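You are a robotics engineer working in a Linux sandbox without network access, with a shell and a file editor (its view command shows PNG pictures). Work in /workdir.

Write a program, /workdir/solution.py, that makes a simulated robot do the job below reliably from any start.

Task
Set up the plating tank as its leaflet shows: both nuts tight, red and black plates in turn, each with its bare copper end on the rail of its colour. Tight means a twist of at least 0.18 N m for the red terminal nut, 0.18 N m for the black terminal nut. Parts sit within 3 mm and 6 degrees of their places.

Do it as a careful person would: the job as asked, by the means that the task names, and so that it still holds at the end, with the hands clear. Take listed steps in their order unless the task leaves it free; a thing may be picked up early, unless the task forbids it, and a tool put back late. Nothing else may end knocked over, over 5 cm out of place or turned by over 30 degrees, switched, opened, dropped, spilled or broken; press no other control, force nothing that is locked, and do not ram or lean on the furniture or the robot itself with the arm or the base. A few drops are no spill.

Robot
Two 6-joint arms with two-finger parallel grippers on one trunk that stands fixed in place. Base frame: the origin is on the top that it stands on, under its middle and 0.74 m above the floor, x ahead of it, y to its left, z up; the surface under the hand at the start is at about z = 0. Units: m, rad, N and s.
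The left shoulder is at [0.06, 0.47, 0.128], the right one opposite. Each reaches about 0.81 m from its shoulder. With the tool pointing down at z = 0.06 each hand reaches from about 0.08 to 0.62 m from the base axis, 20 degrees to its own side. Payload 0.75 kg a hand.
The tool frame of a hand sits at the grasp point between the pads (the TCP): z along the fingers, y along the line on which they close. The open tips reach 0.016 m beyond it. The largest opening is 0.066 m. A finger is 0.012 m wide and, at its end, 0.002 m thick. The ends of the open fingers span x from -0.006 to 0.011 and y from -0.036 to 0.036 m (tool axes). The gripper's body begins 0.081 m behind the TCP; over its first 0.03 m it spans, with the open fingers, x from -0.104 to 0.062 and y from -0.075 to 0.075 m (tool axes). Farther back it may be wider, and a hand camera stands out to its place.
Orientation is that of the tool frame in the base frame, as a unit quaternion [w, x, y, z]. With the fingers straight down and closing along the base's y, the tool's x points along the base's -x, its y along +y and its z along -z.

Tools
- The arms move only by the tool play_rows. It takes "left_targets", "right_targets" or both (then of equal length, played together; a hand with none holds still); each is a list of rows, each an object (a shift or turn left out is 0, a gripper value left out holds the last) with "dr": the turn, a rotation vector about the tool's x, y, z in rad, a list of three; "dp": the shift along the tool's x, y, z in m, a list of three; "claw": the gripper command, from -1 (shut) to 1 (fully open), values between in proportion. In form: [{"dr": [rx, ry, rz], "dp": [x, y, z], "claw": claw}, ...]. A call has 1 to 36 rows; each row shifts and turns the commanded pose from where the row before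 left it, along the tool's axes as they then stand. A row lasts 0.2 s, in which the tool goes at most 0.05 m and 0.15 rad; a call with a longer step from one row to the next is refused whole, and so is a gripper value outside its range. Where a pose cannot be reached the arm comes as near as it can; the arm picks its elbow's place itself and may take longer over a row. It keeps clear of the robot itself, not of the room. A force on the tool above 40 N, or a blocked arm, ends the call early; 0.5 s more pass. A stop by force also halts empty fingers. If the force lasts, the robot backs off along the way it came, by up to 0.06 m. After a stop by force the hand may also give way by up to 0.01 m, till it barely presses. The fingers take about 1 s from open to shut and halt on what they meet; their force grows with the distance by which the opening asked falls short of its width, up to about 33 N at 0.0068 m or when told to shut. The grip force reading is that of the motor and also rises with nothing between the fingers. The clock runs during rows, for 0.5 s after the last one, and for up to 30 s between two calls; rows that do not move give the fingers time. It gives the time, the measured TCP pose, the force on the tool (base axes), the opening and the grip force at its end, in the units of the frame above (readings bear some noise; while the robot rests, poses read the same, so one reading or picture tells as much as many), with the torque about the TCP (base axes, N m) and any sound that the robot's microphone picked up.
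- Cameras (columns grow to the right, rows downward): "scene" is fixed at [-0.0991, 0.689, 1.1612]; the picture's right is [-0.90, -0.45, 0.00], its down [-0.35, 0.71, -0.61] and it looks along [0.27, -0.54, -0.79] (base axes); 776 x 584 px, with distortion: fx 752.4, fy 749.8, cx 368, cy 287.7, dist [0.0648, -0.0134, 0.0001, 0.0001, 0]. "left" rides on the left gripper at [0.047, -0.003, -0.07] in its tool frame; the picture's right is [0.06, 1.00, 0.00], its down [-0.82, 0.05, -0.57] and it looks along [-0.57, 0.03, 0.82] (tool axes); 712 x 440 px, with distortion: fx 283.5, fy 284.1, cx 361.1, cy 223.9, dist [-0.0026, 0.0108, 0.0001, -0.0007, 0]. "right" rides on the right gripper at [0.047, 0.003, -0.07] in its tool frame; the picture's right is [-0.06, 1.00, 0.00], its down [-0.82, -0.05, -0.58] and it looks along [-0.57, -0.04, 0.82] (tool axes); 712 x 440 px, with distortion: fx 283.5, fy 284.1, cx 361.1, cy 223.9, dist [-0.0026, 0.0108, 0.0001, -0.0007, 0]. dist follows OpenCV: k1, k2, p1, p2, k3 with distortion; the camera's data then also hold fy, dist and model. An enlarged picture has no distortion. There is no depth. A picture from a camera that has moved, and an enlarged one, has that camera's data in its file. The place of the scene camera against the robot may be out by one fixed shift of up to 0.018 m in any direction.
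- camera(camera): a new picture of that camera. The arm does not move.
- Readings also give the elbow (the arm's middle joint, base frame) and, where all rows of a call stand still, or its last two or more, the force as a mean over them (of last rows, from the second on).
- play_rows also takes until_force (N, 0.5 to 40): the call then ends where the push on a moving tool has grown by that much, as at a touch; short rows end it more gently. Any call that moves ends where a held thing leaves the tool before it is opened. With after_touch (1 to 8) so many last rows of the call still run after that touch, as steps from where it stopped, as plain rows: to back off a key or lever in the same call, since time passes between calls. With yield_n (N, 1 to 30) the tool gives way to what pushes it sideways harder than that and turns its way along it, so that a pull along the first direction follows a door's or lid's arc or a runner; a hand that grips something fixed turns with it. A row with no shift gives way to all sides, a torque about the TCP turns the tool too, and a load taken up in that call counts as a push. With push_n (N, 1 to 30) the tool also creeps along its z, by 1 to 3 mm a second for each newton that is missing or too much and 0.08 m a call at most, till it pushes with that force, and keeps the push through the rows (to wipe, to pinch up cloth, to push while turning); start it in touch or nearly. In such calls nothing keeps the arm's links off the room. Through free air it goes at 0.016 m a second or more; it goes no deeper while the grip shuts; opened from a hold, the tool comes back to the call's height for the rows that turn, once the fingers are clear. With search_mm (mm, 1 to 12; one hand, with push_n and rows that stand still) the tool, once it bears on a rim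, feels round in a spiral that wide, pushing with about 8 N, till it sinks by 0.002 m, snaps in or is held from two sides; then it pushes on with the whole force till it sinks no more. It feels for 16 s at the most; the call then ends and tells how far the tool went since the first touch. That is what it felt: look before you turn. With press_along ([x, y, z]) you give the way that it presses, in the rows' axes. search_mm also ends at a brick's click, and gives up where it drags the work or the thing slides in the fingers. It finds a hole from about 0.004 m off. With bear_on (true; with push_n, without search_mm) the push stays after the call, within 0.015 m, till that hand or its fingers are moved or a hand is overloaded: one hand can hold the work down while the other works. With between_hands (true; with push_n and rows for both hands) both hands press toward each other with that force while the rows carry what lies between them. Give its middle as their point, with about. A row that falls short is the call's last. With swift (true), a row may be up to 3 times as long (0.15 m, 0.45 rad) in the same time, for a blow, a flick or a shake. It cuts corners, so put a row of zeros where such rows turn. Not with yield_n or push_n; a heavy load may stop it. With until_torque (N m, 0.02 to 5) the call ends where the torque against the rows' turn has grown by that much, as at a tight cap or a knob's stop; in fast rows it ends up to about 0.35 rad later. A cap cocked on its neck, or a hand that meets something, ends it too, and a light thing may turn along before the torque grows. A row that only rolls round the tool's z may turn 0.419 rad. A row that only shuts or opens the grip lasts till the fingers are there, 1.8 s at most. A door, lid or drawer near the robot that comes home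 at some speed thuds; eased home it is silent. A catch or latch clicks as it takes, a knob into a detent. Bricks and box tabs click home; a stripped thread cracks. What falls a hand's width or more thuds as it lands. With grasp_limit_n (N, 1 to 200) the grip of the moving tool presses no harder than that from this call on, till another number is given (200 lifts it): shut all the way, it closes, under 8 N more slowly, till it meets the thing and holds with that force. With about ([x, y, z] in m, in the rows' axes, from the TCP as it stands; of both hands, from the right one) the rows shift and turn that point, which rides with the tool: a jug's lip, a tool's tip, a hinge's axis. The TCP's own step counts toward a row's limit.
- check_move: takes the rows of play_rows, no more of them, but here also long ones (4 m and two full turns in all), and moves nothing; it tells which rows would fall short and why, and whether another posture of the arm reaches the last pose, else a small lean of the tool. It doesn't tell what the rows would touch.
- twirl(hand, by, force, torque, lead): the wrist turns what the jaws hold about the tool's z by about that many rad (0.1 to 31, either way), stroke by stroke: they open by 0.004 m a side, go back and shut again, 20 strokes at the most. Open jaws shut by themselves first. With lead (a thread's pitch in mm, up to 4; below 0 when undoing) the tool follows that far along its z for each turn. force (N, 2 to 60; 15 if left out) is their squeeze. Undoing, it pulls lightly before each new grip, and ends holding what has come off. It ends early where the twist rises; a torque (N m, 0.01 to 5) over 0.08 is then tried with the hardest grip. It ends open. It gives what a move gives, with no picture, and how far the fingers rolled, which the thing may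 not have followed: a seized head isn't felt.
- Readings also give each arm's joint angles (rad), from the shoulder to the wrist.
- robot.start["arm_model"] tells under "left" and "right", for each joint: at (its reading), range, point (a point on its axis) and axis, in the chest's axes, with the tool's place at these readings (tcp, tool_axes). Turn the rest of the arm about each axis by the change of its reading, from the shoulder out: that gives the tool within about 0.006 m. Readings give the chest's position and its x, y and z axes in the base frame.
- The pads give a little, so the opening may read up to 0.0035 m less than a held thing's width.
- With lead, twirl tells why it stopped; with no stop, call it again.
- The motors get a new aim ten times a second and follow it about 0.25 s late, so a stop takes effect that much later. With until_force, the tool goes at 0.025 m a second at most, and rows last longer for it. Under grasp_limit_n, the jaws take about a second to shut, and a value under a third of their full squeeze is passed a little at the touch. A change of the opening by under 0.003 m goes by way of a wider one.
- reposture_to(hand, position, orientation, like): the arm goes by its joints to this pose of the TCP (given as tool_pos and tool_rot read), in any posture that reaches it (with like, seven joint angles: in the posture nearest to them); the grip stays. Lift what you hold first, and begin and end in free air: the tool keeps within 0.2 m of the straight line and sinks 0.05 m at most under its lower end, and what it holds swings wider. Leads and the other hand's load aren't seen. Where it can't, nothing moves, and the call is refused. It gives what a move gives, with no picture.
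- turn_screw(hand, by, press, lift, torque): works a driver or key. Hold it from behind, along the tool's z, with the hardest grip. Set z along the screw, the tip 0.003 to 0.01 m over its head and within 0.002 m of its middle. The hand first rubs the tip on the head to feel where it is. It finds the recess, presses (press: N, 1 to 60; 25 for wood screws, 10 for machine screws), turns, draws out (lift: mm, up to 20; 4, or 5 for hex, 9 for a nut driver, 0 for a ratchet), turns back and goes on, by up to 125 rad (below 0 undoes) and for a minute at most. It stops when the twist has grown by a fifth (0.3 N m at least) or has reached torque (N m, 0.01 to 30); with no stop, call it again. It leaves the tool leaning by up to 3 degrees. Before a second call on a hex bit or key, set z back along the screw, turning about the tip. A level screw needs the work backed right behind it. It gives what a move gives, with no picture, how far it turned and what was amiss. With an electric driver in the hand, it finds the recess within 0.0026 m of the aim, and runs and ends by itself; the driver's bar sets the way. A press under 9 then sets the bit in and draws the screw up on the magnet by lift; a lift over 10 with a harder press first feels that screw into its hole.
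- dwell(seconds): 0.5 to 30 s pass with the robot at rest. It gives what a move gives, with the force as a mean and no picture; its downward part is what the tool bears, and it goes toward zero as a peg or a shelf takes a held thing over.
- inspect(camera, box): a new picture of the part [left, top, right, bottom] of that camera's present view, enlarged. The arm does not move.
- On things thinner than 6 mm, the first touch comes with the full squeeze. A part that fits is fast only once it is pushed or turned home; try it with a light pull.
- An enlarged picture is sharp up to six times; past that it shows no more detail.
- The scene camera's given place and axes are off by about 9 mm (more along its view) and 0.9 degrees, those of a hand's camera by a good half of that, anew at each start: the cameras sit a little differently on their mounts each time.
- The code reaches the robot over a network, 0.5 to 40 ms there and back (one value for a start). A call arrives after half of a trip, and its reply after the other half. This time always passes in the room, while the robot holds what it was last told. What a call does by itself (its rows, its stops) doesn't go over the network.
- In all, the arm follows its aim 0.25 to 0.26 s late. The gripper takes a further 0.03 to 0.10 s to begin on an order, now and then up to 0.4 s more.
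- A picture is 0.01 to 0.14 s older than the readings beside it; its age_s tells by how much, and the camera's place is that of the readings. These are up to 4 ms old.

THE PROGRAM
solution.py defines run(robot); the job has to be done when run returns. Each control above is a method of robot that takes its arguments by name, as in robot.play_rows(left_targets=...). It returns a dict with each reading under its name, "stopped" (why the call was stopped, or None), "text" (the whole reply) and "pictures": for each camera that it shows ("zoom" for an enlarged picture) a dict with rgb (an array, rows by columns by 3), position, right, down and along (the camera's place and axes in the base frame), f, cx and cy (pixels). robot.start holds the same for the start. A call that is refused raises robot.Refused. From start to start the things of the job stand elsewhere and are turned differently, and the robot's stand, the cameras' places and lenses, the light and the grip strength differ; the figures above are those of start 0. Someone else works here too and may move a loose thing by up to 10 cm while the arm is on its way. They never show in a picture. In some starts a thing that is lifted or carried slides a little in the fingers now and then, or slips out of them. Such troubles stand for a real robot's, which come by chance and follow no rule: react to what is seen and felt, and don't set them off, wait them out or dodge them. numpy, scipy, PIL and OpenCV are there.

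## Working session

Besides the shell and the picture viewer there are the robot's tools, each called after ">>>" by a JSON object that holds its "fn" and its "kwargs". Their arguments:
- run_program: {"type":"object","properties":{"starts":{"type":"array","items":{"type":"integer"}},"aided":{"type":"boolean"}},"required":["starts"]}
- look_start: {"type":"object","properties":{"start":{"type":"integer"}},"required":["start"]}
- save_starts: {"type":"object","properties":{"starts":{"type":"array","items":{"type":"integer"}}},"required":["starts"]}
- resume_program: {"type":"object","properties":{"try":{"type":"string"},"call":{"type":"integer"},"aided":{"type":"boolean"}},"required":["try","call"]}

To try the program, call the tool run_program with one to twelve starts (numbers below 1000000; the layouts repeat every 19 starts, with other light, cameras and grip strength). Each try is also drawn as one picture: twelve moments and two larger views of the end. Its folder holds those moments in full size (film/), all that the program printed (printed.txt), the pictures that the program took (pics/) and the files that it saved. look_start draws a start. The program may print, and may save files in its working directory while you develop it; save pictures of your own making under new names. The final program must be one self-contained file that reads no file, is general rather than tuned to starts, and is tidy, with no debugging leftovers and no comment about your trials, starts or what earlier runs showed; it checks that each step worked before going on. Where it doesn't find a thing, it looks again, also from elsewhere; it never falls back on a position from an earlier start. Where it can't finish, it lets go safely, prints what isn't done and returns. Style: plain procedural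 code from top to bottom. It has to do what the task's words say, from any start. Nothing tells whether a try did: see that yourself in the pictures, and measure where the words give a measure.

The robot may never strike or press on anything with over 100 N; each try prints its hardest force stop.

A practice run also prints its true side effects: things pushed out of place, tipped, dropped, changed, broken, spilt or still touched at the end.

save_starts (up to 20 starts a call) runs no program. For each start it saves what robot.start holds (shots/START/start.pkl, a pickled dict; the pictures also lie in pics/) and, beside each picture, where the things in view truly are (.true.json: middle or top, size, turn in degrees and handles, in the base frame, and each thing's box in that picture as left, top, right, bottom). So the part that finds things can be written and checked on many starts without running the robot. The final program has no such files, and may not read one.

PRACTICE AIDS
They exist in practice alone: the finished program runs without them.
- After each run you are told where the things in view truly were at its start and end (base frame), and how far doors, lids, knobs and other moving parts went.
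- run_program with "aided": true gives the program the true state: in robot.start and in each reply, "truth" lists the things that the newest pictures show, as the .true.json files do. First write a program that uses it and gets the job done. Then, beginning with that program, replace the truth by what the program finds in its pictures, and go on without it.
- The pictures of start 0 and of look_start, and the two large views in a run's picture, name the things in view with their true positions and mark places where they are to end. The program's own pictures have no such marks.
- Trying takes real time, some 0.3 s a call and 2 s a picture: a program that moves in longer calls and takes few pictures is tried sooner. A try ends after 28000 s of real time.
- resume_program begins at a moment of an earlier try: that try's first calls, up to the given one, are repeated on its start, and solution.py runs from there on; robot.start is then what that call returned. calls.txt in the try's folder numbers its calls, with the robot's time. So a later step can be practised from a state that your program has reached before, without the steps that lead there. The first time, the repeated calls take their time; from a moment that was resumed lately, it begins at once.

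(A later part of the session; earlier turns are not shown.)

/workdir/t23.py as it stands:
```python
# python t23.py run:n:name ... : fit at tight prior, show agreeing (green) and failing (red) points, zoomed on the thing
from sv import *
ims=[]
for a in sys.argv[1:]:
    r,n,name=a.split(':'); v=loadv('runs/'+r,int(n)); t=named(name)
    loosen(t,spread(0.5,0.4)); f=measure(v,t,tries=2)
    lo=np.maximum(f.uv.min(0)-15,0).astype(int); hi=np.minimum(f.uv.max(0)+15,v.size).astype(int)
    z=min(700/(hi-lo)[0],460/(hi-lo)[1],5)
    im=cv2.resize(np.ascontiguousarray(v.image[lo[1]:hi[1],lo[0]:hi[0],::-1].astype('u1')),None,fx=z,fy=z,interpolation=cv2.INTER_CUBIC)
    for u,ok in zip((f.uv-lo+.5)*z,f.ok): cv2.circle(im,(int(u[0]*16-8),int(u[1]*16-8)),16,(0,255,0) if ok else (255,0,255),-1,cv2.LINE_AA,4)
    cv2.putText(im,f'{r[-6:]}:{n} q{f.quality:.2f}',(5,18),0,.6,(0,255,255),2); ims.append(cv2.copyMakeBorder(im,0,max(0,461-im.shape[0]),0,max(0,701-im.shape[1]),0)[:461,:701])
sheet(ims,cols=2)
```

>>> {"fn": "run_program", "kwargs": {"starts": [114,115,116,117,118,119,120,121,122,123,124,125]}}

```text
start 114: the program ran to its end; ended at 1876 s after 1514 calls; force stops 0; side effects: none; picture: runs/022_start114/film.png
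truly, at the start (base frame, m): plating tank middle [0.268, -0.053, 0.054], turned -153.0 degrees; air sparger middle [0.319, 0.217, 0.069], turned 0.0 degrees; red bus rail middle [0.369, 0.367, 0.016], turned -159.0 degrees; black bus rail middle [0.355, 0.287, 0.023], turned 0.0 degrees; anode plate middle [0.365, -0.237, 0.062], turned -114.0 degrees; cathode plate middle [0.312, -0.354, 0.062], turned -114.0 degrees; anode plate middle [0.352, -0.266, 0.062], turned -114.0 degrees; cathode plate middle [0.299, -0.383, 0.062], turned -114.0 degrees; anode plate middle [0.338, -0.295, 0.062], turned -114.0 degrees; cathode plate middle [0.286, -0.412, 0.062], turned -114.0 degrees; anode plate middle [0.325, -0.325, 0.062], turned -114.0 degrees; immersion heater middle [0.395, 0.145, 0.053], turned -90.0 degrees; stem thermometer middle [0.34, 0.145, 0.053], turned -90.0 degrees; reference probe middle [0.29, 0.145, 0.053], turned -90.0 degrees; red terminal nut middle [0.468, 0.112, 0.009], turned 66.0 degrees; black terminal nut middle [0.53, 0.209, 0.009], turned -104.0 degrees
truly, at the end (base frame, m): plating tank middle [0.268, -0.055, 0.054], turned -153.0 degrees; air sparger middle [0.268, -0.054, 0.077], turned -151.0 degrees; red bus rail middle [0.291, -0.099, 0.103], turned 27.0 degrees; black bus rail middle [0.246, -0.011, 0.103], turned -153.0 degrees; anode plate middle [0.289, -0.043, 0.081], turned -153.0 degrees; cathode plate middle [0.311, -0.033, 0.081], turned 27.0 degrees; anode plate middle [0.205, -0.088, 0.081], turned -153.0 degrees; cathode plate middle [0.225, -0.077, 0.081], turned 27.0 degrees; anode plate middle [0.332, -0.022, 0.081], turned -153.0 degrees; cathode plate middle [0.268, -0.054, 0.081], turned 27.0 degrees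; anode plate middle [0.247, -0.066, 0.081], turned -153.0 degrees; immersion heater middle [0.398, 0.167, 0.044], turned -135.0 degrees; stem thermometer middle [0.339, 0.135, 0.053], turned -92.0 degrees; reference probe middle [0.289, 0.137, 0.053], turned -92.0 degrees; red terminal nut middle [0.198, -0.147, 0.109], turned -117.0 degrees; black terminal nut middle [0.152, -0.059, 0.109], turned -132.0 degrees
Trouble: the black rail is 2 mm and 10 degrees off its place.
Trouble: the red nut has slid in the fingers.
Trouble: the heater has slid in the fingers.
Trouble: the heater does not go in.
Trouble: the heater does not go in.
Trouble: the heater has slid in the fingers.
Trouble: the heater has slid in the fingers.
Trouble: the heater has slid in the fingers.
Trouble: the heater has slid in the fingers.
Not done: heater, probe, thermometer.

start 115: the program ran to its end; ended at 1697 s after 1240 calls; force stops 0; side effects: none; picture: runs/022_start115/film.png
truly, at the start (base frame, m): plating tank middle [0.339, -0.001, 0.054], turned 115.0 degrees; air sparger middle [0.269, 0.267, 0.069], turned 0.0 degrees; red bus rail middle [0.377, 0.441, 0.007], turned -164.0 degrees; black bus rail middle [0.305, 0.337, 0.023], turned 0.0 degrees; anode plate middle [0.275, -0.188, 0.062], turned -96.0 degrees; cathode plate middle [0.262, -0.316, 0.062], turned -96.0 degrees; anode plate middle [0.272, -0.22, 0.062], turned -96.0 degrees; cathode plate middle [0.259, -0.348, 0.062], turned -96.0 degrees; anode plate middle [0.268, -0.252, 0.062], turned -96.0 degrees; cathode plate middle [0.256, -0.38, 0.062], turned -96.0 degrees; anode plate middle [0.265, -0.284, 0.062], turned -96.0 degrees; immersion heater middle [0.345, 0.195, 0.053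], turned -90.0 degrees; stem thermometer middle [0.29, 0.195, 0.053], turned -90.0 degrees; reference probe middle [0.24, 0.195, 0.053], turned -90.0 degrees; red terminal nut middle [0.223, 0.396, 0.017], turned 147.0 degrees; black terminal nut middle [0.484, 0.358, 0.009], turned 95.0 degrees
truly, at the end (base frame, m): plating tank middle [0.339, -0.001, 0.054], turned 115.0 degrees; air sparger middle [0.34, -0.002, 0.077], turned 115.0 degrees; red bus rail middle [0.294, -0.022, 0.103], turned -65.0 degrees; black bus rail middle [0.384, 0.02, 0.103], turned 115.0 degrees; anode plate middle [0.309, 0.064, 0.081], turned 115.0 degrees; cathode plate middle [0.339, -0.002, 0.081], turned -65.0 degrees; anode plate middle [0.351, -0.022, 0.081], turned 115.0 degrees; cathode plate middle [0.359, -0.044, 0.081], turned -65.0 degrees; anode plate middle [0.37, -0.066, 0.081], turned 115.0 degrees; cathode plate middle [0.319, 0.043, 0.081], turned -65.0 degrees; anode plate middle [0.33, 0.02, 0.081], turned 115.0 degrees; immersion heater middle [0.384, -0.098, 0.081], turned -66.0 degrees; stem thermometer middle [0.311, 0.104, 0.081], turned 22.0 degrees; reference probe middle [0.278, 0.088, 0.081], turned 58.0 degrees; red terminal nut middle [0.25, 0.073, 0.109], turned -63.0 degrees; black terminal nut middle [0.341, 0.115, 0.109], turned 39.0 degrees
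Trouble: the right arm was stopped (stopped in row 9 (right hand): the held thing left the tool; the commanded pose is now the measured one).
The tank is set up.

start 116: the program ran to its end; ended at 706 s after 462 calls; force stops 0; side effects: pt nut black is still touched; picture: runs/022_start116/film.png
truly, at the start (base frame, m): plating tank middle [0.363, 0.009, 0.054], turned -14.0 degrees; air sparger middle [0.314, 0.302, 0.069], turned -1.0 degrees; red bus rail middle [0.305, 0.499, 0.007], turned 8.0 degrees; black bus rail middle [0.35, 0.372, 0.023], turned -1.0 degrees; anode plate middle [0.309, -0.141, 0.062], turned -94.0 degrees; cathode plate middle [0.299, -0.268, 0.062], turned -94.0 degrees; anode plate middle [0.306, -0.172, 0.062], turned -94.0 degrees; cathode plate middle [0.296, -0.3, 0.062], turned -94.0 degrees; anode plate middle [0.304, -0.204, 0.062], turned -94.0 degrees; cathode plate middle [0.294, -0.332, 0.062], turned -94.0 degrees; anode plate middle [0.301, -0.236, 0.062], turned -94.0 degrees; immersion heater middle [0.389, 0.229, 0.053], turned -91.0 degrees; stem thermometer middle [0.334, 0.23, 0.053], turned -91.0 degrees; reference probe middle [0.284, 0.23, 0.053], turned -91.0 degrees; red terminal nut middle [0.471, 0.333, 0.017], turned 71.0 degrees; black terminal nut middle [0.54, 0.335, 0.009], turned 145.0 degrees
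truly, at the end (base frame, m): plating tank middle [0.363, 0.008, 0.054], turned -15.0 degrees; air sparger middle [0.362, 0.008, 0.077], turned -14.0 degrees; red bus rail middle [0.375, 0.056, 0.103], turned 165.0 degrees; black bus rail middle [0.35, -0.04, 0.103], turned 165.0 degrees; anode plate middle [0.309, -0.141, 0.062], turned -94.0 degrees; cathode plate middle [0.299, -0.268, 0.062], turned -94.0 degrees; anode plate middle [0.306, -0.172, 0.062], turned -94.0 degrees; cathode plate middle [0.296, -0.3, 0.062], turned -94.0 degrees; anode plate middle [0.304, -0.204, 0.062], turned -94.0 degrees; cathode plate middle [0.294, -0.332, 0.062], turned -94.0 degrees; anode plate middle [0.301, -0.236, 0.062], turned -94.0 degrees; immersion heater middle [0.389, 0.229, 0.053], turned -91.0 degrees; stem thermometer middle [0.334, 0.23, 0.053], turned -91.0 degrees; reference probe middle [0.284, 0.23, 0.053], turned -91.0 degrees; red terminal nut middle [0.446, 0.393, 0.017], turned 73.0 degrees; black terminal nut middle [0.348, -0.467, 0.354], turned 129.0 degrees
Trouble: the black rail is 2 mm and 10 degrees off its place.
Trouble: the red nut is not where it was.
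Trouble: the black nut has slid in the fingers.
Trouble: the black nut does not go in.
Trouble: the black nut has slid in the fingers.
Trouble: a pose is out of the right arm's reach.
Trouble: a pose is out of the right arm's reach.
Trouble: a pose is out of the right arm's reach.
Trouble: the right arm did not get where it was sent.
Not done: red plate 1, red plate 2, red plate 3, red plate 4, black plate 1, black plate 2, black plate 3, heater, probe, thermometer, red nut, black nut.

start 117: the program ran to its end; ended at 2015 s after 1315 calls; force stops 0; side effects: none; picture: runs/022_start117/film.png
truly, at the start (base frame, m): plating tank middle [0.238, -0.023, 0.054], turned -16.0 degrees; air sparger middle [0.219, 0.267, 0.069], turned 0.0 degrees; red bus rail middle [0.255, 0.383, 0.023], turned 0.0 degrees; black bus rail middle [0.304, 0.416, 0.007], turned -3.0 degrees; anode plate middle [0.208, -0.188, 0.062], turned -107.0 degrees; cathode plate middle [0.172, -0.311, 0.062], turned -107.0 degrees; anode plate middle [0.199, -0.219, 0.062], turned -107.0 degrees; cathode plate middle [0.162, -0.342, 0.062], turned -107.0 degrees; anode plate middle [0.19, -0.25, 0.062], turned -107.0 degrees; cathode plate middle [0.153, -0.372, 0.062], turned -107.0 degrees; anode plate middle [0.181, -0.28, 0.062], turned -107.0 degrees; immersion heater middle [0.295, 0.195, 0.053], turned -90.0 degrees; stem thermometer middle [0.24, 0.195, 0.053], turned -90.0 degrees; reference probe middle [0.19, 0.195, 0.053], turned -90.0 degrees; red terminal nut middle [0.339, 0.109, 0.009], turned -162.0 degrees; black terminal nut middle [0.127, 0.109, 0.009], turned -74.0 degrees
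truly, at the end (base frame, m): plating tank middle [0.237, -0.024, 0.054], turned -17.0 degrees; air sparger middle [0.237, -0.024, 0.077], turned -17.0 degrees; red bus rail middle [0.252, 0.023, 0.103], turned 163.0 degrees; black bus rail middle [0.223, -0.072, 0.103], turned 163.0 degrees; anode plate middle [0.168, -0.003, 0.081], turned -17.0 degrees; cathode plate middle [0.237, -0.025, 0.081], turned 163.0 degrees; anode plate middle [0.214, -0.017, 0.081], turned -17.0 degrees; cathode plate middle [0.283, -0.038, 0.081], turned 163.0 degrees; anode plate middle [0.306, -0.045, 0.081], turned -17.0 degrees; cathode plate middle [0.191, -0.011, 0.081], turned 164.0 degrees; anode plate middle [0.26, -0.031, 0.081], turned -17.0 degrees; immersion heater middle [0.135, 0.006, 0.081], turned 83.0 degrees; stem thermometer middle [0.335, -0.073, 0.081], turned 153.0 degrees; reference probe middle [0.345, -0.038, 0.081], turned 7.0 degrees; red terminal nut middle [0.351, -0.006, 0.109], turned -80.0 degrees; black terminal nut middle [0.323, -0.102, 0.109], turned 136.0 degrees
Trouble: the red nut is not where it was.
Trouble: the right arm was stopped (stopped in row 9 (right hand): the held thing left the tool; the commanded pose is now the measured one).
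Trouble: the right arm was stopped (stopped in row 10 (right hand): the held thing left the tool; the commanded pose is now the measured one).
Trouble: the black plate 2 has slid in the fingers.
The tank is set up.

start 118: the program ran to its end; ended at 1762 s after 1263 calls; force stops 0; side effects: none; picture: runs/022_start118/film.png
truly, at the start (base frame, m): plating tank middle [0.328, 0.19, 0.054], turned 17.0 degrees; air sparger middle [0.31, 0.411, 0.069], turned 2.0 degrees; red bus rail middle [0.459, 0.508, 0.017], turned 176.0 degrees; black bus rail middle [0.287, 0.597, 0.007], turned -176.0 degrees; anode plate middle [0.27, -0.043, 0.062], turned -94.0 degrees; cathode plate middle [0.261, -0.17, 0.062], turned -94.0 degrees; anode plate middle [0.268, -0.075, 0.062], turned -94.0 degrees; cathode plate middle [0.259, -0.202, 0.062], turned -94.0 degrees; anode plate middle [0.266, -0.107, 0.062], turned -94.0 degrees; cathode plate middle [0.256, -0.234, 0.062], turned -94.0 degrees; anode plate middle [0.263, -0.139, 0.062], turned -94.0 degrees; immersion heater middle [0.389, 0.342, 0.053], turned -88.0 degrees; stem thermometer middle [0.334, 0.34, 0.053], turned -88.0 degrees; reference probe middle [0.284, 0.338, 0.053], turned -88.0 degrees; red terminal nut middle [0.227, 0.488, 0.017], turned -166.0 degrees; black terminal nut middle [0.542, 0.452, 0.009], turned 57.0 degrees
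truly, at the end (base frame, m): plating tank middle [0.328, 0.191, 0.054], turned 18.0 degrees; air sparger middle [0.327, 0.19, 0.077], turned 18.0 degrees; red bus rail middle [0.313, 0.238, 0.103], turned -162.0 degrees; black bus rail middle [0.344, 0.143, 0.103], turned -162.0 degrees; anode plate middle [0.305, 0.183, 0.081], turned 18.0 degrees; cathode plate middle [0.373, 0.206, 0.081], turned -162.0 degrees; anode plate middle [0.26, 0.169, 0.081], turned 18.0 degrees; cathode plate middle [0.283, 0.176, 0.081], turned -163.0 degrees; anode plate middle [0.397, 0.213, 0.081], turned 18.0 degrees; cathode plate middle [0.328, 0.191, 0.081], turned -162.0 degrees; anode plate middle [0.352, 0.199, 0.081], turned 18.0 degrees; immersion heater middle [0.225, 0.159, 0.081], turned 143.0 degrees; stem thermometer middle [0.436, 0.206, 0.081], turned 66.0 degrees; reference probe middle [0.425, 0.241, 0.081], turned -115.0 degrees; red terminal nut middle [0.412, 0.27, 0.109], turned -46.0 degrees; black terminal nut middle [0.442, 0.174, 0.109], turned -79.0 degrees
Trouble: the black plate 2 is not where it was.
Trouble: a pose is out of the left arm's reach.
Trouble: a pose is out of the left arm's reach.
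The black plate 2 is not to be seen.
Trouble: a pose is out of the left arm's reach.
The black plate 2 is not to be seen.
The tank is set up.

start 119: the program ran to its end; ended at 2038 s after 1314 calls; force stops 0; side effects: pt cathode is still touched; picture: runs/022_start119/film.png
truly, at the start (base frame, m): plating tank middle [0.19, 0.135, 0.054], turned 168.0 degrees; air sparger middle [0.315, 0.421, 0.069], turned 6.0 degrees; red bus rail middle [0.274, 0.581, 0.012], turned -142.0 degrees; black bus rail middle [0.343, 0.494, 0.023], turned 6.0 degrees; anode plate middle [0.337, -0.017, 0.062], turned -101.0 degrees; cathode plate middle [0.311, -0.142, 0.062], turned -101.0 degrees; anode plate middle [0.33, -0.048, 0.062], turned -101.0 degrees; cathode plate middle [0.305, -0.174, 0.062], turned -101.0 degrees; anode plate middle [0.324, -0.08, 0.062], turned -101.0 degrees; cathode plate middle [0.299, -0.205, 0.062], turned -101.0 degrees; anode plate middle [0.318, -0.111, 0.062], turned -101.0 degrees; immersion heater middle [0.398, 0.357, 0.053], turned -84.0 degrees; stem thermometer middle [0.343, 0.351, 0.053], turned -84.0 degrees; reference probe middle [0.293, 0.346, 0.053], turned -84.0 degrees; red terminal nut middle [0.407, 0.104, 0.009], turned 164.0 degrees; black terminal nut middle [0.409, 0.192, 0.009], turned 142.0 degrees
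truly, at the end (base frame, m): plating tank middle [0.189, 0.137, 0.054], turned 167.0 degrees; air sparger middle [0.191, 0.135, 0.077], turned 167.0 degrees; red bus rail middle [0.178, 0.089, 0.103], turned 167.0 degrees; black bus rail middle [0.201, 0.185, 0.103], turned -13.0 degrees; anode plate middle [0.119, 0.152, 0.081], turned 167.0 degrees; cathode plate middle [0.311, -0.143, 0.062], turned -101.0 degrees; anode plate middle [0.259, 0.121, 0.081], turned 167.0 degrees; cathode plate middle [0.344, -0.472, 0.322], turned -87.0 degrees; anode plate middle [0.213, 0.132, 0.081], turned 167.0 degrees; cathode plate middle [0.299, -0.205, 0.062], turned -101.0 degrees; anode plate middle [0.165, 0.141, 0.081], turned 167.0 degrees; immersion heater middle [0.398, 0.357, 0.053], turned -84.0 degrees; stem thermometer middle [0.343, 0.351, 0.053], turned -84.0 degrees; reference probe middle [0.293, 0.346, 0.053], turned -84.0 degrees; red terminal nut middle [0.077, 0.112, 0.109], turned -67.0 degrees; black terminal nut middle [0.1, 0.21, 0.109], turned 31.0 degrees
Trouble: the black rail is 1 mm and 8 degrees off its place.
Trouble: the tank is not where it was.
Trouble: the tank is not where it was.
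Trouble: the tank is not where it was.
Trouble: a pose is out of the left arm's reach.
The tank is not to be seen.
Trouble: the tank is not where it was.
Trouble: a pose is out of the left arm's reach.
The tank is not to be seen.
Trouble: a pose is out of the left arm's reach.
The tank is not to be seen.
Trouble: the black plate 2 has slid in the fingers.
Not done: black plate 1, black plate 2, black plate 3, heater, probe, thermometer.

start 120: the program ran to its end; ended at 2232 s after 1541 calls; force stops 0; side effects: none; picture: runs/022_start120/film.png
truly, at the start (base frame, m): plating tank middle [0.263, -0.034, 0.054], turned -179.0 degrees; air sparger middle [0.318, 0.284, 0.069], turned 1.0 degrees; red bus rail middle [0.366, 0.477, 0.007], turned 163.0 degrees; black bus rail middle [0.353, 0.355, 0.023], turned 1.0 degrees; anode plate middle [0.272, -0.19, 0.062], turned -76.0 degrees; cathode plate middle [0.303, -0.314, 0.062], turned -76.0 degrees; anode plate middle [0.28, -0.221, 0.062], turned -76.0 degrees; cathode plate middle [0.311, -0.345, 0.062], turned -76.0 degrees; anode plate middle [0.288, -0.252, 0.062], turned -76.0 degrees; cathode plate middle [0.319, -0.376, 0.062], turned -76.0 degrees; anode plate middle [0.295, -0.283, 0.062], turned -76.0 degrees; immersion heater middle [0.396, 0.214, 0.053], turned -89.0 degrees; stem thermometer middle [0.341, 0.213, 0.053], turned -89.0 degrees; reference probe middle [0.291, 0.212, 0.053], turned -89.0 degrees; red terminal nut middle [0.464, 0.208, 0.017], turned 0.0 degrees; black terminal nut middle [0.512, 0.382, 0.013], turned -89.0 degrees
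truly, at the end (base frame, m): plating tank middle [0.261, -0.029, 0.054], turned 179.0 degrees; air sparger middle [0.261, -0.032, 0.077], turned 178.0 degrees; red bus rail middle [0.26, -0.079, 0.103], turned 179.0 degrees; black bus rail middle [0.262, 0.02, 0.103], turned -1.0 degrees; anode plate middle [0.189, -0.028, 0.081], turned 179.0 degrees; cathode plate middle [0.309, -0.029, 0.081], turned -1.0 degrees; anode plate middle [0.334, -0.029, 0.081], turned 179.0 degrees; cathode plate middle [0.261, -0.028, 0.081], turned -2.0 degrees; anode plate middle [0.237, -0.03, 0.081], turned 178.0 degrees; cathode plate middle [0.213, -0.027, 0.081], turned -1.0 degrees; anode plate middle [0.285, -0.03, 0.081], turned 179.0 degrees; immersion heater middle [0.367, -0.032, 0.081], turned 23.0 degrees; stem thermometer middle [0.154, -0.009, 0.081], turned 129.0 degrees; reference probe middle [0.154, -0.045, 0.081], turned -106.0 degrees; red terminal nut middle [0.155, -0.077, 0.109], turned -58.0 degrees; black terminal nut middle [0.158, 0.023, 0.109], turned 50.0 degrees
Trouble: the black nut is not where it was.
Trouble: the tank is not where it was.
Trouble: the right arm was stopped (stopped in row 11 (right hand): the held thing left the tool; the commanded pose is now the measured one).
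Trouble: a pose is out of the left arm's reach.
The red plate 3 is not to be seen.
Trouble: the left arm did not get where it was sent.
The tank is set up.

start 121: the program ran to its end; ended at 1639 s after 1177 calls; force stops 0; side effects: none; picture: runs/022_start121/film.png
truly, at the start (base frame, m): plating tank middle [0.3, -0.104, 0.054], turned -88.0 degrees; air sparger middle [0.319, 0.167, 0.069], turned 0.0 degrees; red bus rail middle [0.441, 0.316, 0.012], turned 10.0 degrees; black bus rail middle [0.447, 0.108, 0.015], turned 97.0 degrees; anode plate middle [0.326, -0.284, 0.062], turned -89.0 degrees; cathode plate middle [0.328, -0.412, 0.062], turned -89.0 degrees; anode plate middle [0.326, -0.316, 0.062], turned -89.0 degrees; cathode plate middle [0.329, -0.444, 0.062], turned -89.0 degrees; anode plate middle [0.327, -0.348, 0.062], turned -89.0 degrees; cathode plate middle [0.329, -0.476, 0.062], turned -89.0 degrees; anode plate middle [0.328, -0.38, 0.062], turned -89.0 degrees; immersion heater middle [0.395, 0.095, 0.053], turned -90.0 degrees; stem thermometer middle [0.34, 0.095, 0.053], turned -90.0 degrees; reference probe middle [0.29, 0.095, 0.053], turned -90.0 degrees; red terminal nut middle [0.514, 0.254, 0.009], turned -169.0 degrees; black terminal nut middle [0.446, -0.117, 0.009], turned 48.0 degrees
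truly, at the end (base frame, m): plating tank middle [0.299, -0.104, 0.054], turned -89.0 degrees; air sparger middle [0.299, -0.104, 0.077], turned -89.0 degrees; red bus rail middle [0.35, -0.104, 0.103], turned 91.0 degrees; black bus rail middle [0.249, -0.106, 0.103], turned 91.0 degrees; anode plate middle [0.3, -0.128, 0.081], turned -89.0 degrees; cathode plate middle [0.298, -0.104, 0.081], turned 91.0 degrees; anode plate middle [0.298, -0.032, 0.081], turned -89.0 degrees; cathode plate middle [0.299, -0.056, 0.081], turned 91.0 degrees; anode plate middle [0.301, -0.176, 0.081], turned -89.0 degrees; cathode plate middle [0.301, -0.152, 0.081], turned 91.0 degrees; anode plate middle [0.299, -0.081, 0.081], turned -88.0 degrees; immersion heater middle [0.297, 0.002, 0.081], turned 105.0 degrees; stem thermometer middle [0.284, -0.211, 0.081], turned 9.0 degrees; reference probe middle [0.32, -0.21, 0.081], turned -106.0 degrees; red terminal nut middle [0.352, -0.207, 0.109], turned -21.0 degrees; black terminal nut middle [0.252, -0.209, 0.109], turned -138.0 degrees
Trouble: the black rail is 1 mm and 11 degrees off its place.
Trouble: the black rail has slid in the fingers.
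The tank is set up.

start 122: the program ran to its end; ended at 696 s after 423 calls; force stops 0; side effects: none; picture: runs/022_start122/film.png
truly, at the start (base frame, m): plating tank middle [0.225, 0.013, 0.054], turned -9.0 degrees; air sparger middle [0.27, 0.266, 0.069], turned -2.0 degrees; red bus rail middle [0.344, 0.451, 0.007], turned -6.0 degrees; black bus rail middle [0.233, 0.341, 0.021], turned 5.0 degrees; anode plate middle [0.244, -0.187, 0.062], turned -78.0 degrees; cathode plate middle [0.271, -0.312, 0.062], turned -78.0 degrees; anode plate middle [0.251, -0.218, 0.062], turned -78.0 degrees; cathode plate middle [0.277, -0.343, 0.062], turned -78.0 degrees; anode plate middle [0.258, -0.249, 0.062], turned -78.0 degrees; cathode plate middle [0.284, -0.375, 0.062], turned -78.0 degrees; anode plate middle [0.264, -0.281, 0.062], turned -78.0 degrees; immersion heater middle [0.343, 0.191, 0.053], turned -92.0 degrees; stem thermometer middle [0.288, 0.193, 0.053], turned -92.0 degrees; reference probe middle [0.239, 0.196, 0.053], turned -92.0 degrees; red terminal nut middle [0.433, 0.348, 0.017], turned -134.0 degrees; black terminal nut middle [0.19, 0.164, 0.011], turned 66.0 degrees
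truly, at the end (base frame, m): plating tank middle [0.225, 0.016, 0.054], turned -8.0 degrees; air sparger middle [0.224, 0.016, 0.077], turned -8.0 degrees; red bus rail middle [0.231, 0.065, 0.103], turned 172.0 degrees; black bus rail middle [0.217, -0.034, 0.103], turned 172.0 degrees; anode plate middle [0.244, -0.187, 0.062], turned -78.0 degrees; cathode plate middle [0.271, -0.312, 0.062], turned -78.0 degrees; anode plate middle [0.251, -0.218, 0.062], turned -78.0 degrees; cathode plate middle [0.277, -0.343, 0.062], turned -78.0 degrees; anode plate middle [0.258, -0.249, 0.062], turned -78.0 degrees; cathode plate middle [0.284, -0.375, 0.062], turned -78.0 degrees; anode plate middle [0.264, -0.281, 0.062], turned -78.0 degrees; immersion heater middle [0.343, 0.191, 0.053], turned -92.0 degrees; stem thermometer middle [0.288, 0.193, 0.053], turned -92.0 degrees; reference probe middle [0.239, 0.196, 0.053], turned -92.0 degrees; red terminal nut middle [0.335, 0.052, 0.109], turned 15.0 degrees; black terminal nut middle [0.19, 0.164, 0.011], turned 66.0 degrees
Trouble: the red nut is not where it was.
Trouble: no arm can bring the black nut to its place.
Trouble: no arm can bring the black nut to its place.
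Trouble: no arm can bring the black nut to its place.
Trouble: no arm can bring the black nut to its place.
Trouble: no arm can bring the black nut to its place.
Trouble: no arm can bring the black nut to its place.
Trouble: no arm can bring the black nut to its place.
Not done: red plate 1, red plate 2, red plate 3, red plate 4, black plate 1, black plate 2, black plate 3, heater, probe, thermometer, black nut.

start 123: the program ran to its end; ended at 1871 s after 1485 calls; force stops 0; side effects: none; picture: runs/022_start123/film.png
truly, at the start (base frame, m): plating tank middle [0.362, 0.05, 0.054], turned 105.0 degrees; air sparger middle [0.319, 0.317, 0.069], turned 0.0 degrees; red bus rail middle [0.381, 0.492, 0.007], turned 11.0 degrees; black bus rail middle [0.388, 0.409, 0.023], turned 164.0 degrees; anode plate middle [0.24, -0.14, 0.062], turned -85.0 degrees; cathode plate middle [0.251, -0.268, 0.062], turned -85.0 degrees; anode plate middle [0.242, -0.172, 0.062], turned -85.0 degrees; cathode plate middle [0.254, -0.299, 0.062], turned -85.0 degrees; anode plate middle [0.245, -0.204, 0.062], turned -85.0 degrees; cathode plate middle [0.257, -0.331, 0.062], turned -85.0 degrees; anode plate middle [0.248, -0.236, 0.062], turned -85.0 degrees; immersion heater middle [0.395, 0.245, 0.053], turned -90.0 degrees; stem thermometer middle [0.34, 0.245, 0.053], turned -90.0 degrees; reference probe middle [0.29, 0.245, 0.053], turned -90.0 degrees; red terminal nut middle [0.492, 0.068, 0.009], turned 36.0 degrees; black terminal nut middle [0.213, 0.158, 0.009], turned 29.0 degrees
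truly, at the end (base frame, m): plating tank middle [0.361, 0.051, 0.054], turned 106.0 degrees; air sparger middle [0.363, 0.05, 0.077], turned 105.0 degrees; red bus rail middle [0.313, 0.037, 0.103], turned 106.0 degrees; black bus rail middle [0.409, 0.064, 0.103], turned -74.0 degrees; anode plate middle [0.356, 0.074, 0.081], turned 105.0 degrees; cathode plate middle [0.362, 0.051, 0.081], turned -74.0 degrees; anode plate middle [0.37, 0.028, 0.081], turned 105.0 degrees; cathode plate middle [0.374, 0.005, 0.081], turned -74.0 degrees; anode plate middle [0.381, -0.018, 0.081], turned 105.0 degrees; cathode plate middle [0.349, 0.097, 0.081], turned -75.0 degrees; anode plate middle [0.343, 0.12, 0.081], turned 106.0 degrees; immersion heater middle [0.39, -0.051, 0.081], turned -27.0 degrees; stem thermometer middle [0.349, 0.159, 0.081], turned -152.0 degrees; reference probe middle [0.315, 0.15, 0.081], turned -138.0 degrees; red terminal nut middle [0.285, 0.138, 0.109], turned -2.0 degrees; black terminal nut middle [0.381, 0.165, 0.109], turned -128.0 degrees
Trouble: the red plate 3 has slid in the fingers.
The tank is set up.

start 124: the program ran to its end; ended at 1754 s after 1268 calls; force stops 0; side effects: none; picture: runs/022_start124/film.png
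truly, at the start (base frame, m): plating tank middle [0.3, -0.059, 0.054], turned -160.0 degrees; air sparger middle [0.319, 0.217, 0.069], turned 0.0 degrees; red bus rail middle [0.392, 0.328, 0.023], turned 173.0 degrees; black bus rail middle [0.33, 0.391, 0.007], turned 176.0 degrees; anode plate middle [0.318, -0.244, 0.062], turned -89.0 degrees; cathode plate middle [0.32, -0.372, 0.062], turned -89.0 degrees; anode plate middle [0.318, -0.276, 0.062], turned -89.0 degrees; cathode plate middle [0.321, -0.404, 0.062], turned -89.0 degrees; anode plate middle [0.319, -0.308, 0.062], turned -89.0 degrees; cathode plate middle [0.321, -0.436, 0.062], turned -89.0 degrees; anode plate middle [0.319, -0.34, 0.062], turned -89.0 degrees; immersion heater middle [0.395, 0.145, 0.053], turned -90.0 degrees; stem thermometer middle [0.34, 0.145, 0.053], turned -90.0 degrees; reference probe middle [0.29, 0.145, 0.053], turned -90.0 degrees; red terminal nut middle [0.473, 0.038, 0.009], turned -89.0 degrees; black terminal nut middle [0.171, 0.103, 0.009], turned -15.0 degrees
truly, at the end (base frame, m): plating tank middle [0.298, -0.06, 0.054], turned -160.0 degrees; air sparger middle [0.299, -0.063, 0.077], turned -160.0 degrees; red bus rail middle [0.315, -0.107, 0.103], turned -160.0 degrees; black bus rail middle [0.281, -0.014, 0.103], turned 20.0 degrees; anode plate middle [0.321, -0.053, 0.081], turned -160.0 degrees; cathode plate middle [0.253, -0.076, 0.081], turned 20.0 degrees; anode plate middle [0.365, -0.036, 0.081], turned -160.0 degrees; cathode plate middle [0.343, -0.044, 0.081], turned 20.0 degrees; anode plate middle [0.23, -0.084, 0.081], turned -160.0 degrees; cathode plate middle [0.297, -0.061, 0.081], turned 20.0 degrees; anode plate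 middle [0.275, -0.068, 0.081], turned -160.0 degrees; immersion heater middle [0.371, -0.009, 0.071], turned 65.0 degrees; stem thermometer middle [0.34, 0.145, 0.053], turned -90.0 degrees; reference probe middle [0.29, 0.145, 0.053], turned -90.0 degrees; red terminal nut middle [0.217, -0.143, 0.109], turned 7.0 degrees; black terminal nut middle [0.183, -0.049, 0.109], turned -121.0 degrees
Trouble: the left arm was stopped (stopped in row 3 (left hand): the held thing left the tool; the commanded pose is now the measured one).
Trouble: the heater has slid in the fingers.
Trouble: the heater is not where it was.
Trouble: no arm can bring the heater to its place.
Trouble: no arm can bring the heater to its place.
Trouble: no arm can bring the heater to its place.
Trouble: no arm can bring the heater to its place.
Trouble: no arm can bring the heater to its place.
Not done: heater, probe, thermometer.

start 125: the program ran to its end; ended at 1913 s after 1300 calls; force stops 0; side effects: none; picture: runs/022_start125/film.png
truly, at the start (base frame, m): plating tank middle [0.244, 0.0, 0.054], turned -82.0 degrees; air sparger middle [0.265, 0.27, 0.069], turned -1.0 degrees; red bus rail middle [0.317, 0.483, 0.011], turned 81.0 degrees; black bus rail middle [0.431, 0.335, 0.017], turned 0.0 degrees; anode plate middle [0.272, -0.184, 0.062], turned -100.0 degrees; cathode plate middle [0.25, -0.31, 0.062], turned -100.0 degrees; anode plate middle [0.267, -0.216, 0.062], turned -100.0 degrees; cathode plate middle [0.245, -0.342, 0.062], turned -100.0 degrees; anode plate middle [0.261, -0.247, 0.062], turned -100.0 degrees; cathode plate middle [0.239, -0.373, 0.062], turned -100.0 degrees; anode plate middle [0.256, -0.279, 0.062], turned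 -100.0 degrees; immersion heater middle [0.34, 0.196, 0.053], turned -91.0 degrees; stem thermometer middle [0.285, 0.197, 0.053], turned -91.0 degrees; reference probe middle [0.235, 0.198, 0.053], turned -91.0 degrees; red terminal nut middle [0.462, 0.283, 0.013], turned 89.0 degrees; black terminal nut middle [0.391, -0.141, 0.009], turned -124.0 degrees
truly, at the end (base frame, m): plating tank middle [0.243, -0.002, 0.054], turned -82.0 degrees; air sparger middle [0.244, -0.001, 0.077], turned -82.0 degrees; red bus rail middle [0.293, 0.004, 0.103], turned 98.0 degrees; black bus rail middle [0.194, -0.009, 0.103], turned -82.0 degrees; anode plate middle [0.233, 0.069, 0.081], turned -82.0 degrees; cathode plate middle [0.25, -0.05, 0.081], turned 98.0 degrees; anode plate middle [0.241, 0.022, 0.081], turned -82.0 degrees; cathode plate middle [0.237, 0.046, 0.081], turned 98.0 degrees; anode plate middle [0.254, -0.073, 0.081], turned -82.0 degrees; cathode plate middle [0.244, -0.002, 0.081], turned 98.0 degrees; anode plate middle [0.246, -0.026, 0.081], turned -82.0 degrees; immersion heater middle [0.229, 0.104, 0.081], turned -20.0 degrees; stem thermometer middle [0.24, -0.111, 0.081], turned -4.0 degrees; reference probe middle [0.276, -0.106, 0.081], turned 19.0 degrees; red terminal nut middle [0.307, -0.098, 0.109], turned -140.0 degrees; black terminal nut middle [0.208, -0.112, 0.109], turned 94.0 degrees
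Trouble: the red nut is not where it was.
Trouble: a pose is out of the right arm's reach.
The red nut is not to be seen.
Trouble: the left arm did not get where it was sent.
Trouble: the right arm did not get where it was sent.
Trouble: the black plate 3 has slid in the fingers.
Trouble: the right arm was stopped (stopped in row 9 (right hand): the held thing left the tool; the commanded pose is now the measured one).
Trouble: the thermometer is 4 mm and 2 degrees off its place.
The tank is set up.
```

```bash
cd /workdir; cat > lg.sh <<'EOF'
#!/bin/bash
# lg.sh run pattern-from count [extra-tags]: log lines from the first match
f=$(ls -d /workdir/runs/*_start$1 | tail -1)/debug.txt; [[ $1 == *_* ]] && f=/workdir/runs/$1/debug.txt
n=$(grep -nE "$2" $f | sed -n "${5:-1}p" | cut -d: -f1)
tail -n +$n $f | grep -E "^(=====|plan|left|placed|TROUBLE|STOP|gripped|view|stroke|END${4:+|$4})" | head -${3:-30} | sed -E 's/ +/ /g; s/\[ /[/g' | cut -c1-${W:-140}
EOF
chmod +x lg.sh; for s in 114 116 119 121; do grep -B7 -m1 'TROUBLE the black rail' runs/022_start$s/debug.txt | grep -v follow | cut -c1-150; done; grep -h '^gripped red rail' runs/022_*/debug.txt | awk '{print $NF}' | tr '\n' ' '; grep -h ^END runs/022_*/debug.txt | tr '\n' ';'
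```

```text
view 25 left call 135 [241.3 -12.8 164.1]
sight tank 0 0.82 0.67 0.69 2.14 [-0.2  0.5 -0.2  0.6  1.7  0.5] [1. 0. 0. 3. 3. 3.]
sight black rail 0 0.44 0.2 0.21 2.11 [ 0.1  1.3 -0.5 -7.2 -2.  15.1] [ 1.  1.  1. 27. 27. 27.]
sight black rail 1 0.43 0.2 0.21 0.74 [ 0.   1.4 -0.7 -3.8 -0.2 15.4] [ 2.  2.  2. 32. 32. 32.]
sight black rail 2 0.53 0.26 0.26 9.94 [   0.1   -0.4    0.2 -185.2  -11.4    1.7] [ 5.  5.  5. 59. 59. 59.]
placed black rail 2.09 9.98 [  -0.4    0.3    1.4 -173.8  -11.3    1.8]
TROUBLE the black rail is 2 mm and 10 degrees off its place
view 25 left call 133 [332.7 -34.  167.5]
sight tank 0 1.0 0.75 0.76 3.65 [ 0.3 -0.6  0.6 -0.5 -0.3 -0.4] [0. 0. 0. 3. 3. 3.]
sight black rail 0 0.44 0.21 0.22 1.92 [  0.1   0.7  -0.9 -13.9 -17.8   7.1] [ 1.  1.  1. 27. 27. 27.]
sight black rail 1 0.56 0.27 0.28 0.65 [  0.1  -0.3  -1.6   1.1 -10.3  -6.3] [ 2.  2.  2. 32. 32. 32.]
sight black rail 2 0.66 0.34 0.35 8.93 [  -0.1   -0.7   -1.9 -174.2   -2.5   -7.7] [ 5.  5.  5. 59. 59. 59.]
placed black rail 2.12 10.15 [   0.3   -0.6    2.  -177.    -6.3   -3. ]
TROUBLE the black rail is 2 mm and 10 degrees off its place
view 25 left call 133 [185.6 184.9 163.9]
sight tank 0 0.93 0.67 0.7 0.64 [ 0.   0.2  0.1 -0.4  1.5 -0.7] [1. 0. 0. 3. 3. 3.]
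sight black rail 0 0.5 0.21 0.22 1.02 [ -0.    0.7  -0.4 -17.1  -0.8  -6.8] [ 1.  1.  1. 27. 27. 27.]
sight black rail 1 0.51 0.21 0.22 0.78 [  0.    0.6  -0.6 -24.5  -2.1  -6.5] [ 2.  2.  2. 32. 32. 32.]
sight black rail 2 0.61 0.26 0.27 5.69 [  -0.    -0.8   -0.1 -140.1    3.9   -0.9] [ 5.  5.  5. 59. 59. 59.]
placed black rail 1.24 7.56 [  -0.6   -0.2    0.8 -131.5    9.9   -0.9]
TROUBLE the black rail is 1 mm and 8 degrees off its place
view 26 left call 140 [247.  -63.3 167.2]
sight tank 0 0.96 0.67 0.69 0.43 [ 0.2 -0.  -0.   1.4  0.  -0.1] [1. 0. 0. 3. 3. 3.]
sight black rail 0 0.51 0.21 0.23 3.56 [-0.2 -1.7 -0.5 17.5 -5.7 14.5] [ 1.  1.  1. 27. 27. 27.]
sight black rail 1 0.55 0.23 0.24 1.29 [-0.2 -1.8 -0.8 16.1 -7.8 14.6] [ 2.  2.  2. 32. 32. 32.]
sight black rail 2 0.66 0.31 0.32 12.2 [ -0.2   0.6  -0.2 205.5  -5.1  -2.2] [ 5.  5.  5. 59. 59. 59.]
placed black rail 1.41 11.49 [   0.5   -0.7    1.1   -6.1  314.3 3123.7]
TROUBLE the black rail is 1 mm and 11 degrees off its place
32.7 31.8 32.6 33.1 33.4 29.0 25.9 32.9 32.8 33.1 22.8 22.2 28.0 END t 1875.6 cpu 173.05;END t 1696.7 cpu 101.35;END t 706.0 cpu 61.66;END t 2015.1 cpu 179.44;END t 1762.0 cpu 102.08;END t 2037.7 cpu 153.71;END t 2231.6 cpu 190.62;END t 1638.6 cpu 128.69;END t 695.7 cpu 68.37;END t 1870.9 cpu 119.1;END t 1754.4 cpu 171.9;END t 1913.2 cpu 212.36;
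```

```bash
cd /workdir; ./lg.sh 114 '===== heater' 48 'slid|sight heater'
```

```text
===== heater call 1137 t 1508.8 cpu 114.51
plan heater left 24 285 4.18 direct
view 157 left call 1142 [396.6 148.9 179. ]
sight heater 0 0.95 0.06 0.06 0.05 [-0.3 -0.2 -0.2 0.3 0.3 -0.4] [2. 2. 2. 8. 10. 96.]
view 158 left call 1145 [396.2 149.2 147.8]
sight heater 0 1.0 0.06 0.06 0.22 [0.3 0.2 -0.2 -0.3 0.9 1.1] [1. 1. 2. 8. 9. 96.]
view 159 left call 1149 [396.4 148.6 119.8]
sight heater 0 1.0 0.06 0.06 0.11 [-0. 0.2 -0.2 -0.5 0.3 0.6] [1. 1. 1. 8. 9. 96.]
gripped heater 18.6 19.8 [-0.2 0.2 0.6 -1.9 0.1 2. ] 32.8
view 160 left call 1163 [396.1 149.4 234.1]
sight heater 0 0.92 0.04 0.04 0.04 [0.1 -0.1 -0.1 1. 0.7 0. ] [1. 3. 2. 36. 14. 11.]
slid [0.3 -0. -0.4 -0.2 -1.2 -0.1]
view 161 left call 1165 [365.9 -2.7 214.7]
sight heater 0 0.69 0.03 0.03 0.16 [0. -0.2 -0.1 1.1 0.1 -0. ] [1. 3. 1. 36. 14. 11.]
sight heater 1 0.93 0.09 0.09 0.99 [1. -5.5 0.2 -58.8 -17.5 1.2] [3. 6. 2. 77. 36. 30.]
slid [0.8 0.3 -0.2 1. 60.6 -0.9]
view 162 left call 1170 [368.1 -3.3 185.9]
sight heater 0 0.33 0.03 0.03 0.11 [0.1 -0.2 0.2 0.8 -0.3 0.8] [1. 1. 1. 17. 16. 30.]
sight heater 1 0.7 0.06 0.06 0.1 [0.4 0.7 0. 10.8 -6.5 -0. ] [3. 6. 2. 70. 36. 41.]
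sight heater 2 0.83 0.08 0.08 0.04 [-0.2 1.3 0.8 18.4 5.1 -0.1] [7. 17. 5. 204. 83. 70.]
slid [1.3 0.3 -0.8 0.9 41.6 -0.7]
view 163 left call 1174 [367.8 -2.7 187.5]
sight heater 0 0.47 0.04 0.04 0.13 [0.2 0.1 -0.3 0.2 -5.6 -2.2] [2. 2. 1. 29. 24. 69.]
sight heater 1 0.57 0.05 0.05 0.06 [0.4 0.7 -0.3 7.9 -4. -0.7] [3. 6. 2. 73. 40. 74.]
sight heater 2 0.84 0.08 0.08 0.13 [-1.6 -1.8 0.1 -20.7 19.1 -1.1] [7. 17. 5. 206. 85. 93.]
slid [1.4 0.4 -0.8 -21.2 56.5 -8.8]
view 164 left call 1178 [368.6 -2.2 185.4]
sight heater 0 0.71 0.07 0.07 0.12 [0.5 0.6 0. 7. -4.8 14.2] [2. 2. 1. 28. 27. 84.]
sight heater 1 0.9 0.09 0.09 0.07 [0.5 0.9 0. 9.5 -5.5 -1.9] [4. 6. 2. 73. 42. 89.]
slid [1.4 0.3 -0.8 -14.7 48.8 -4. ]
view 165 left call 1180 [368. -2.4 186.3]
sight heater 0 0.9 0.09 0.09 0.03 [0.3 0.2 -0. 2.1 -3.3 -2.2] [2. 2. 1. 22. 23. 87.]
slid [1.3 0.3 -0.8 -12.1 47.6 -0.6]
left heater 59.64 [3.4 -4.8 60.3 -16.5 -24.6 -0. ]
view 166 left call 1192 [367.6 -2.6 183.5]
sight heater 0 0.87 0.08 0.08 1.11 [0.5 -0.7 0.1 -0.8 -2. -10.6] [2. 2. 1. 18. 18. 85.]
slid [1.8 0.2 -0.7 -14.3 49.7 9.8]
view 167 left call 1200 [368.9 -2. 185.3]
sight heater 0 0.87 0.08 0.08 0.25 [0.3 -0.3 0.1 -1.7 -1.7 -12.8] [1. 2. 1. 19. 17. 77.]
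slid [2. 0.2 -0.7 -17.9 52.1 21.9]
view 168 left call 1205 [368.4 -1.9 185.4]
sight heater 0 0.74 0.07 0.07 0.04 [0.1 -0.1 0.1 0.1 -1.1 -2.3] [1. 1. 1. 17. 15. 70.]
sight heater 1 0.55 0.05 0.05 0.11 [0.4 -0.5 -0.4 -5.3 -7. -2.6] [3. 6. 2. 69. 36. 75.]
sight heater 2 0.84 0.08 0.08 0.02 [0.8 -0. -0.1 -0.1 -8.8 6.8] [7. 17. 5. 204. 83. 94.]
slid [1.9 0.1 -0.6 -7.6 54.7 18.8]
view 169 left call 1211 [368.5 -2.3 185.8]
sight heater 0 0.67 0.05 0.05 0.12 [0.3 -0.1 -0.2 -2.4 -6.7 4.7] [2. 2. 1. 27. 27. 90.]
sight heater 1 0.72 0.06 0.06 0.24 [0.7 -0.2 -0.6 -3.9 -13. 13.9] [4. 6. 2. 73. 42. 95.]
```

```bash
cd /workdir; export OMP_NUM_THREADS=1 OPENBLAS_NUM_THREADS=1; python t23.py 022_start114:160:heater 022_start114:161:heater 022_start114:165:heater "022_start114:25:black rail"
```

```text
(no output)
```

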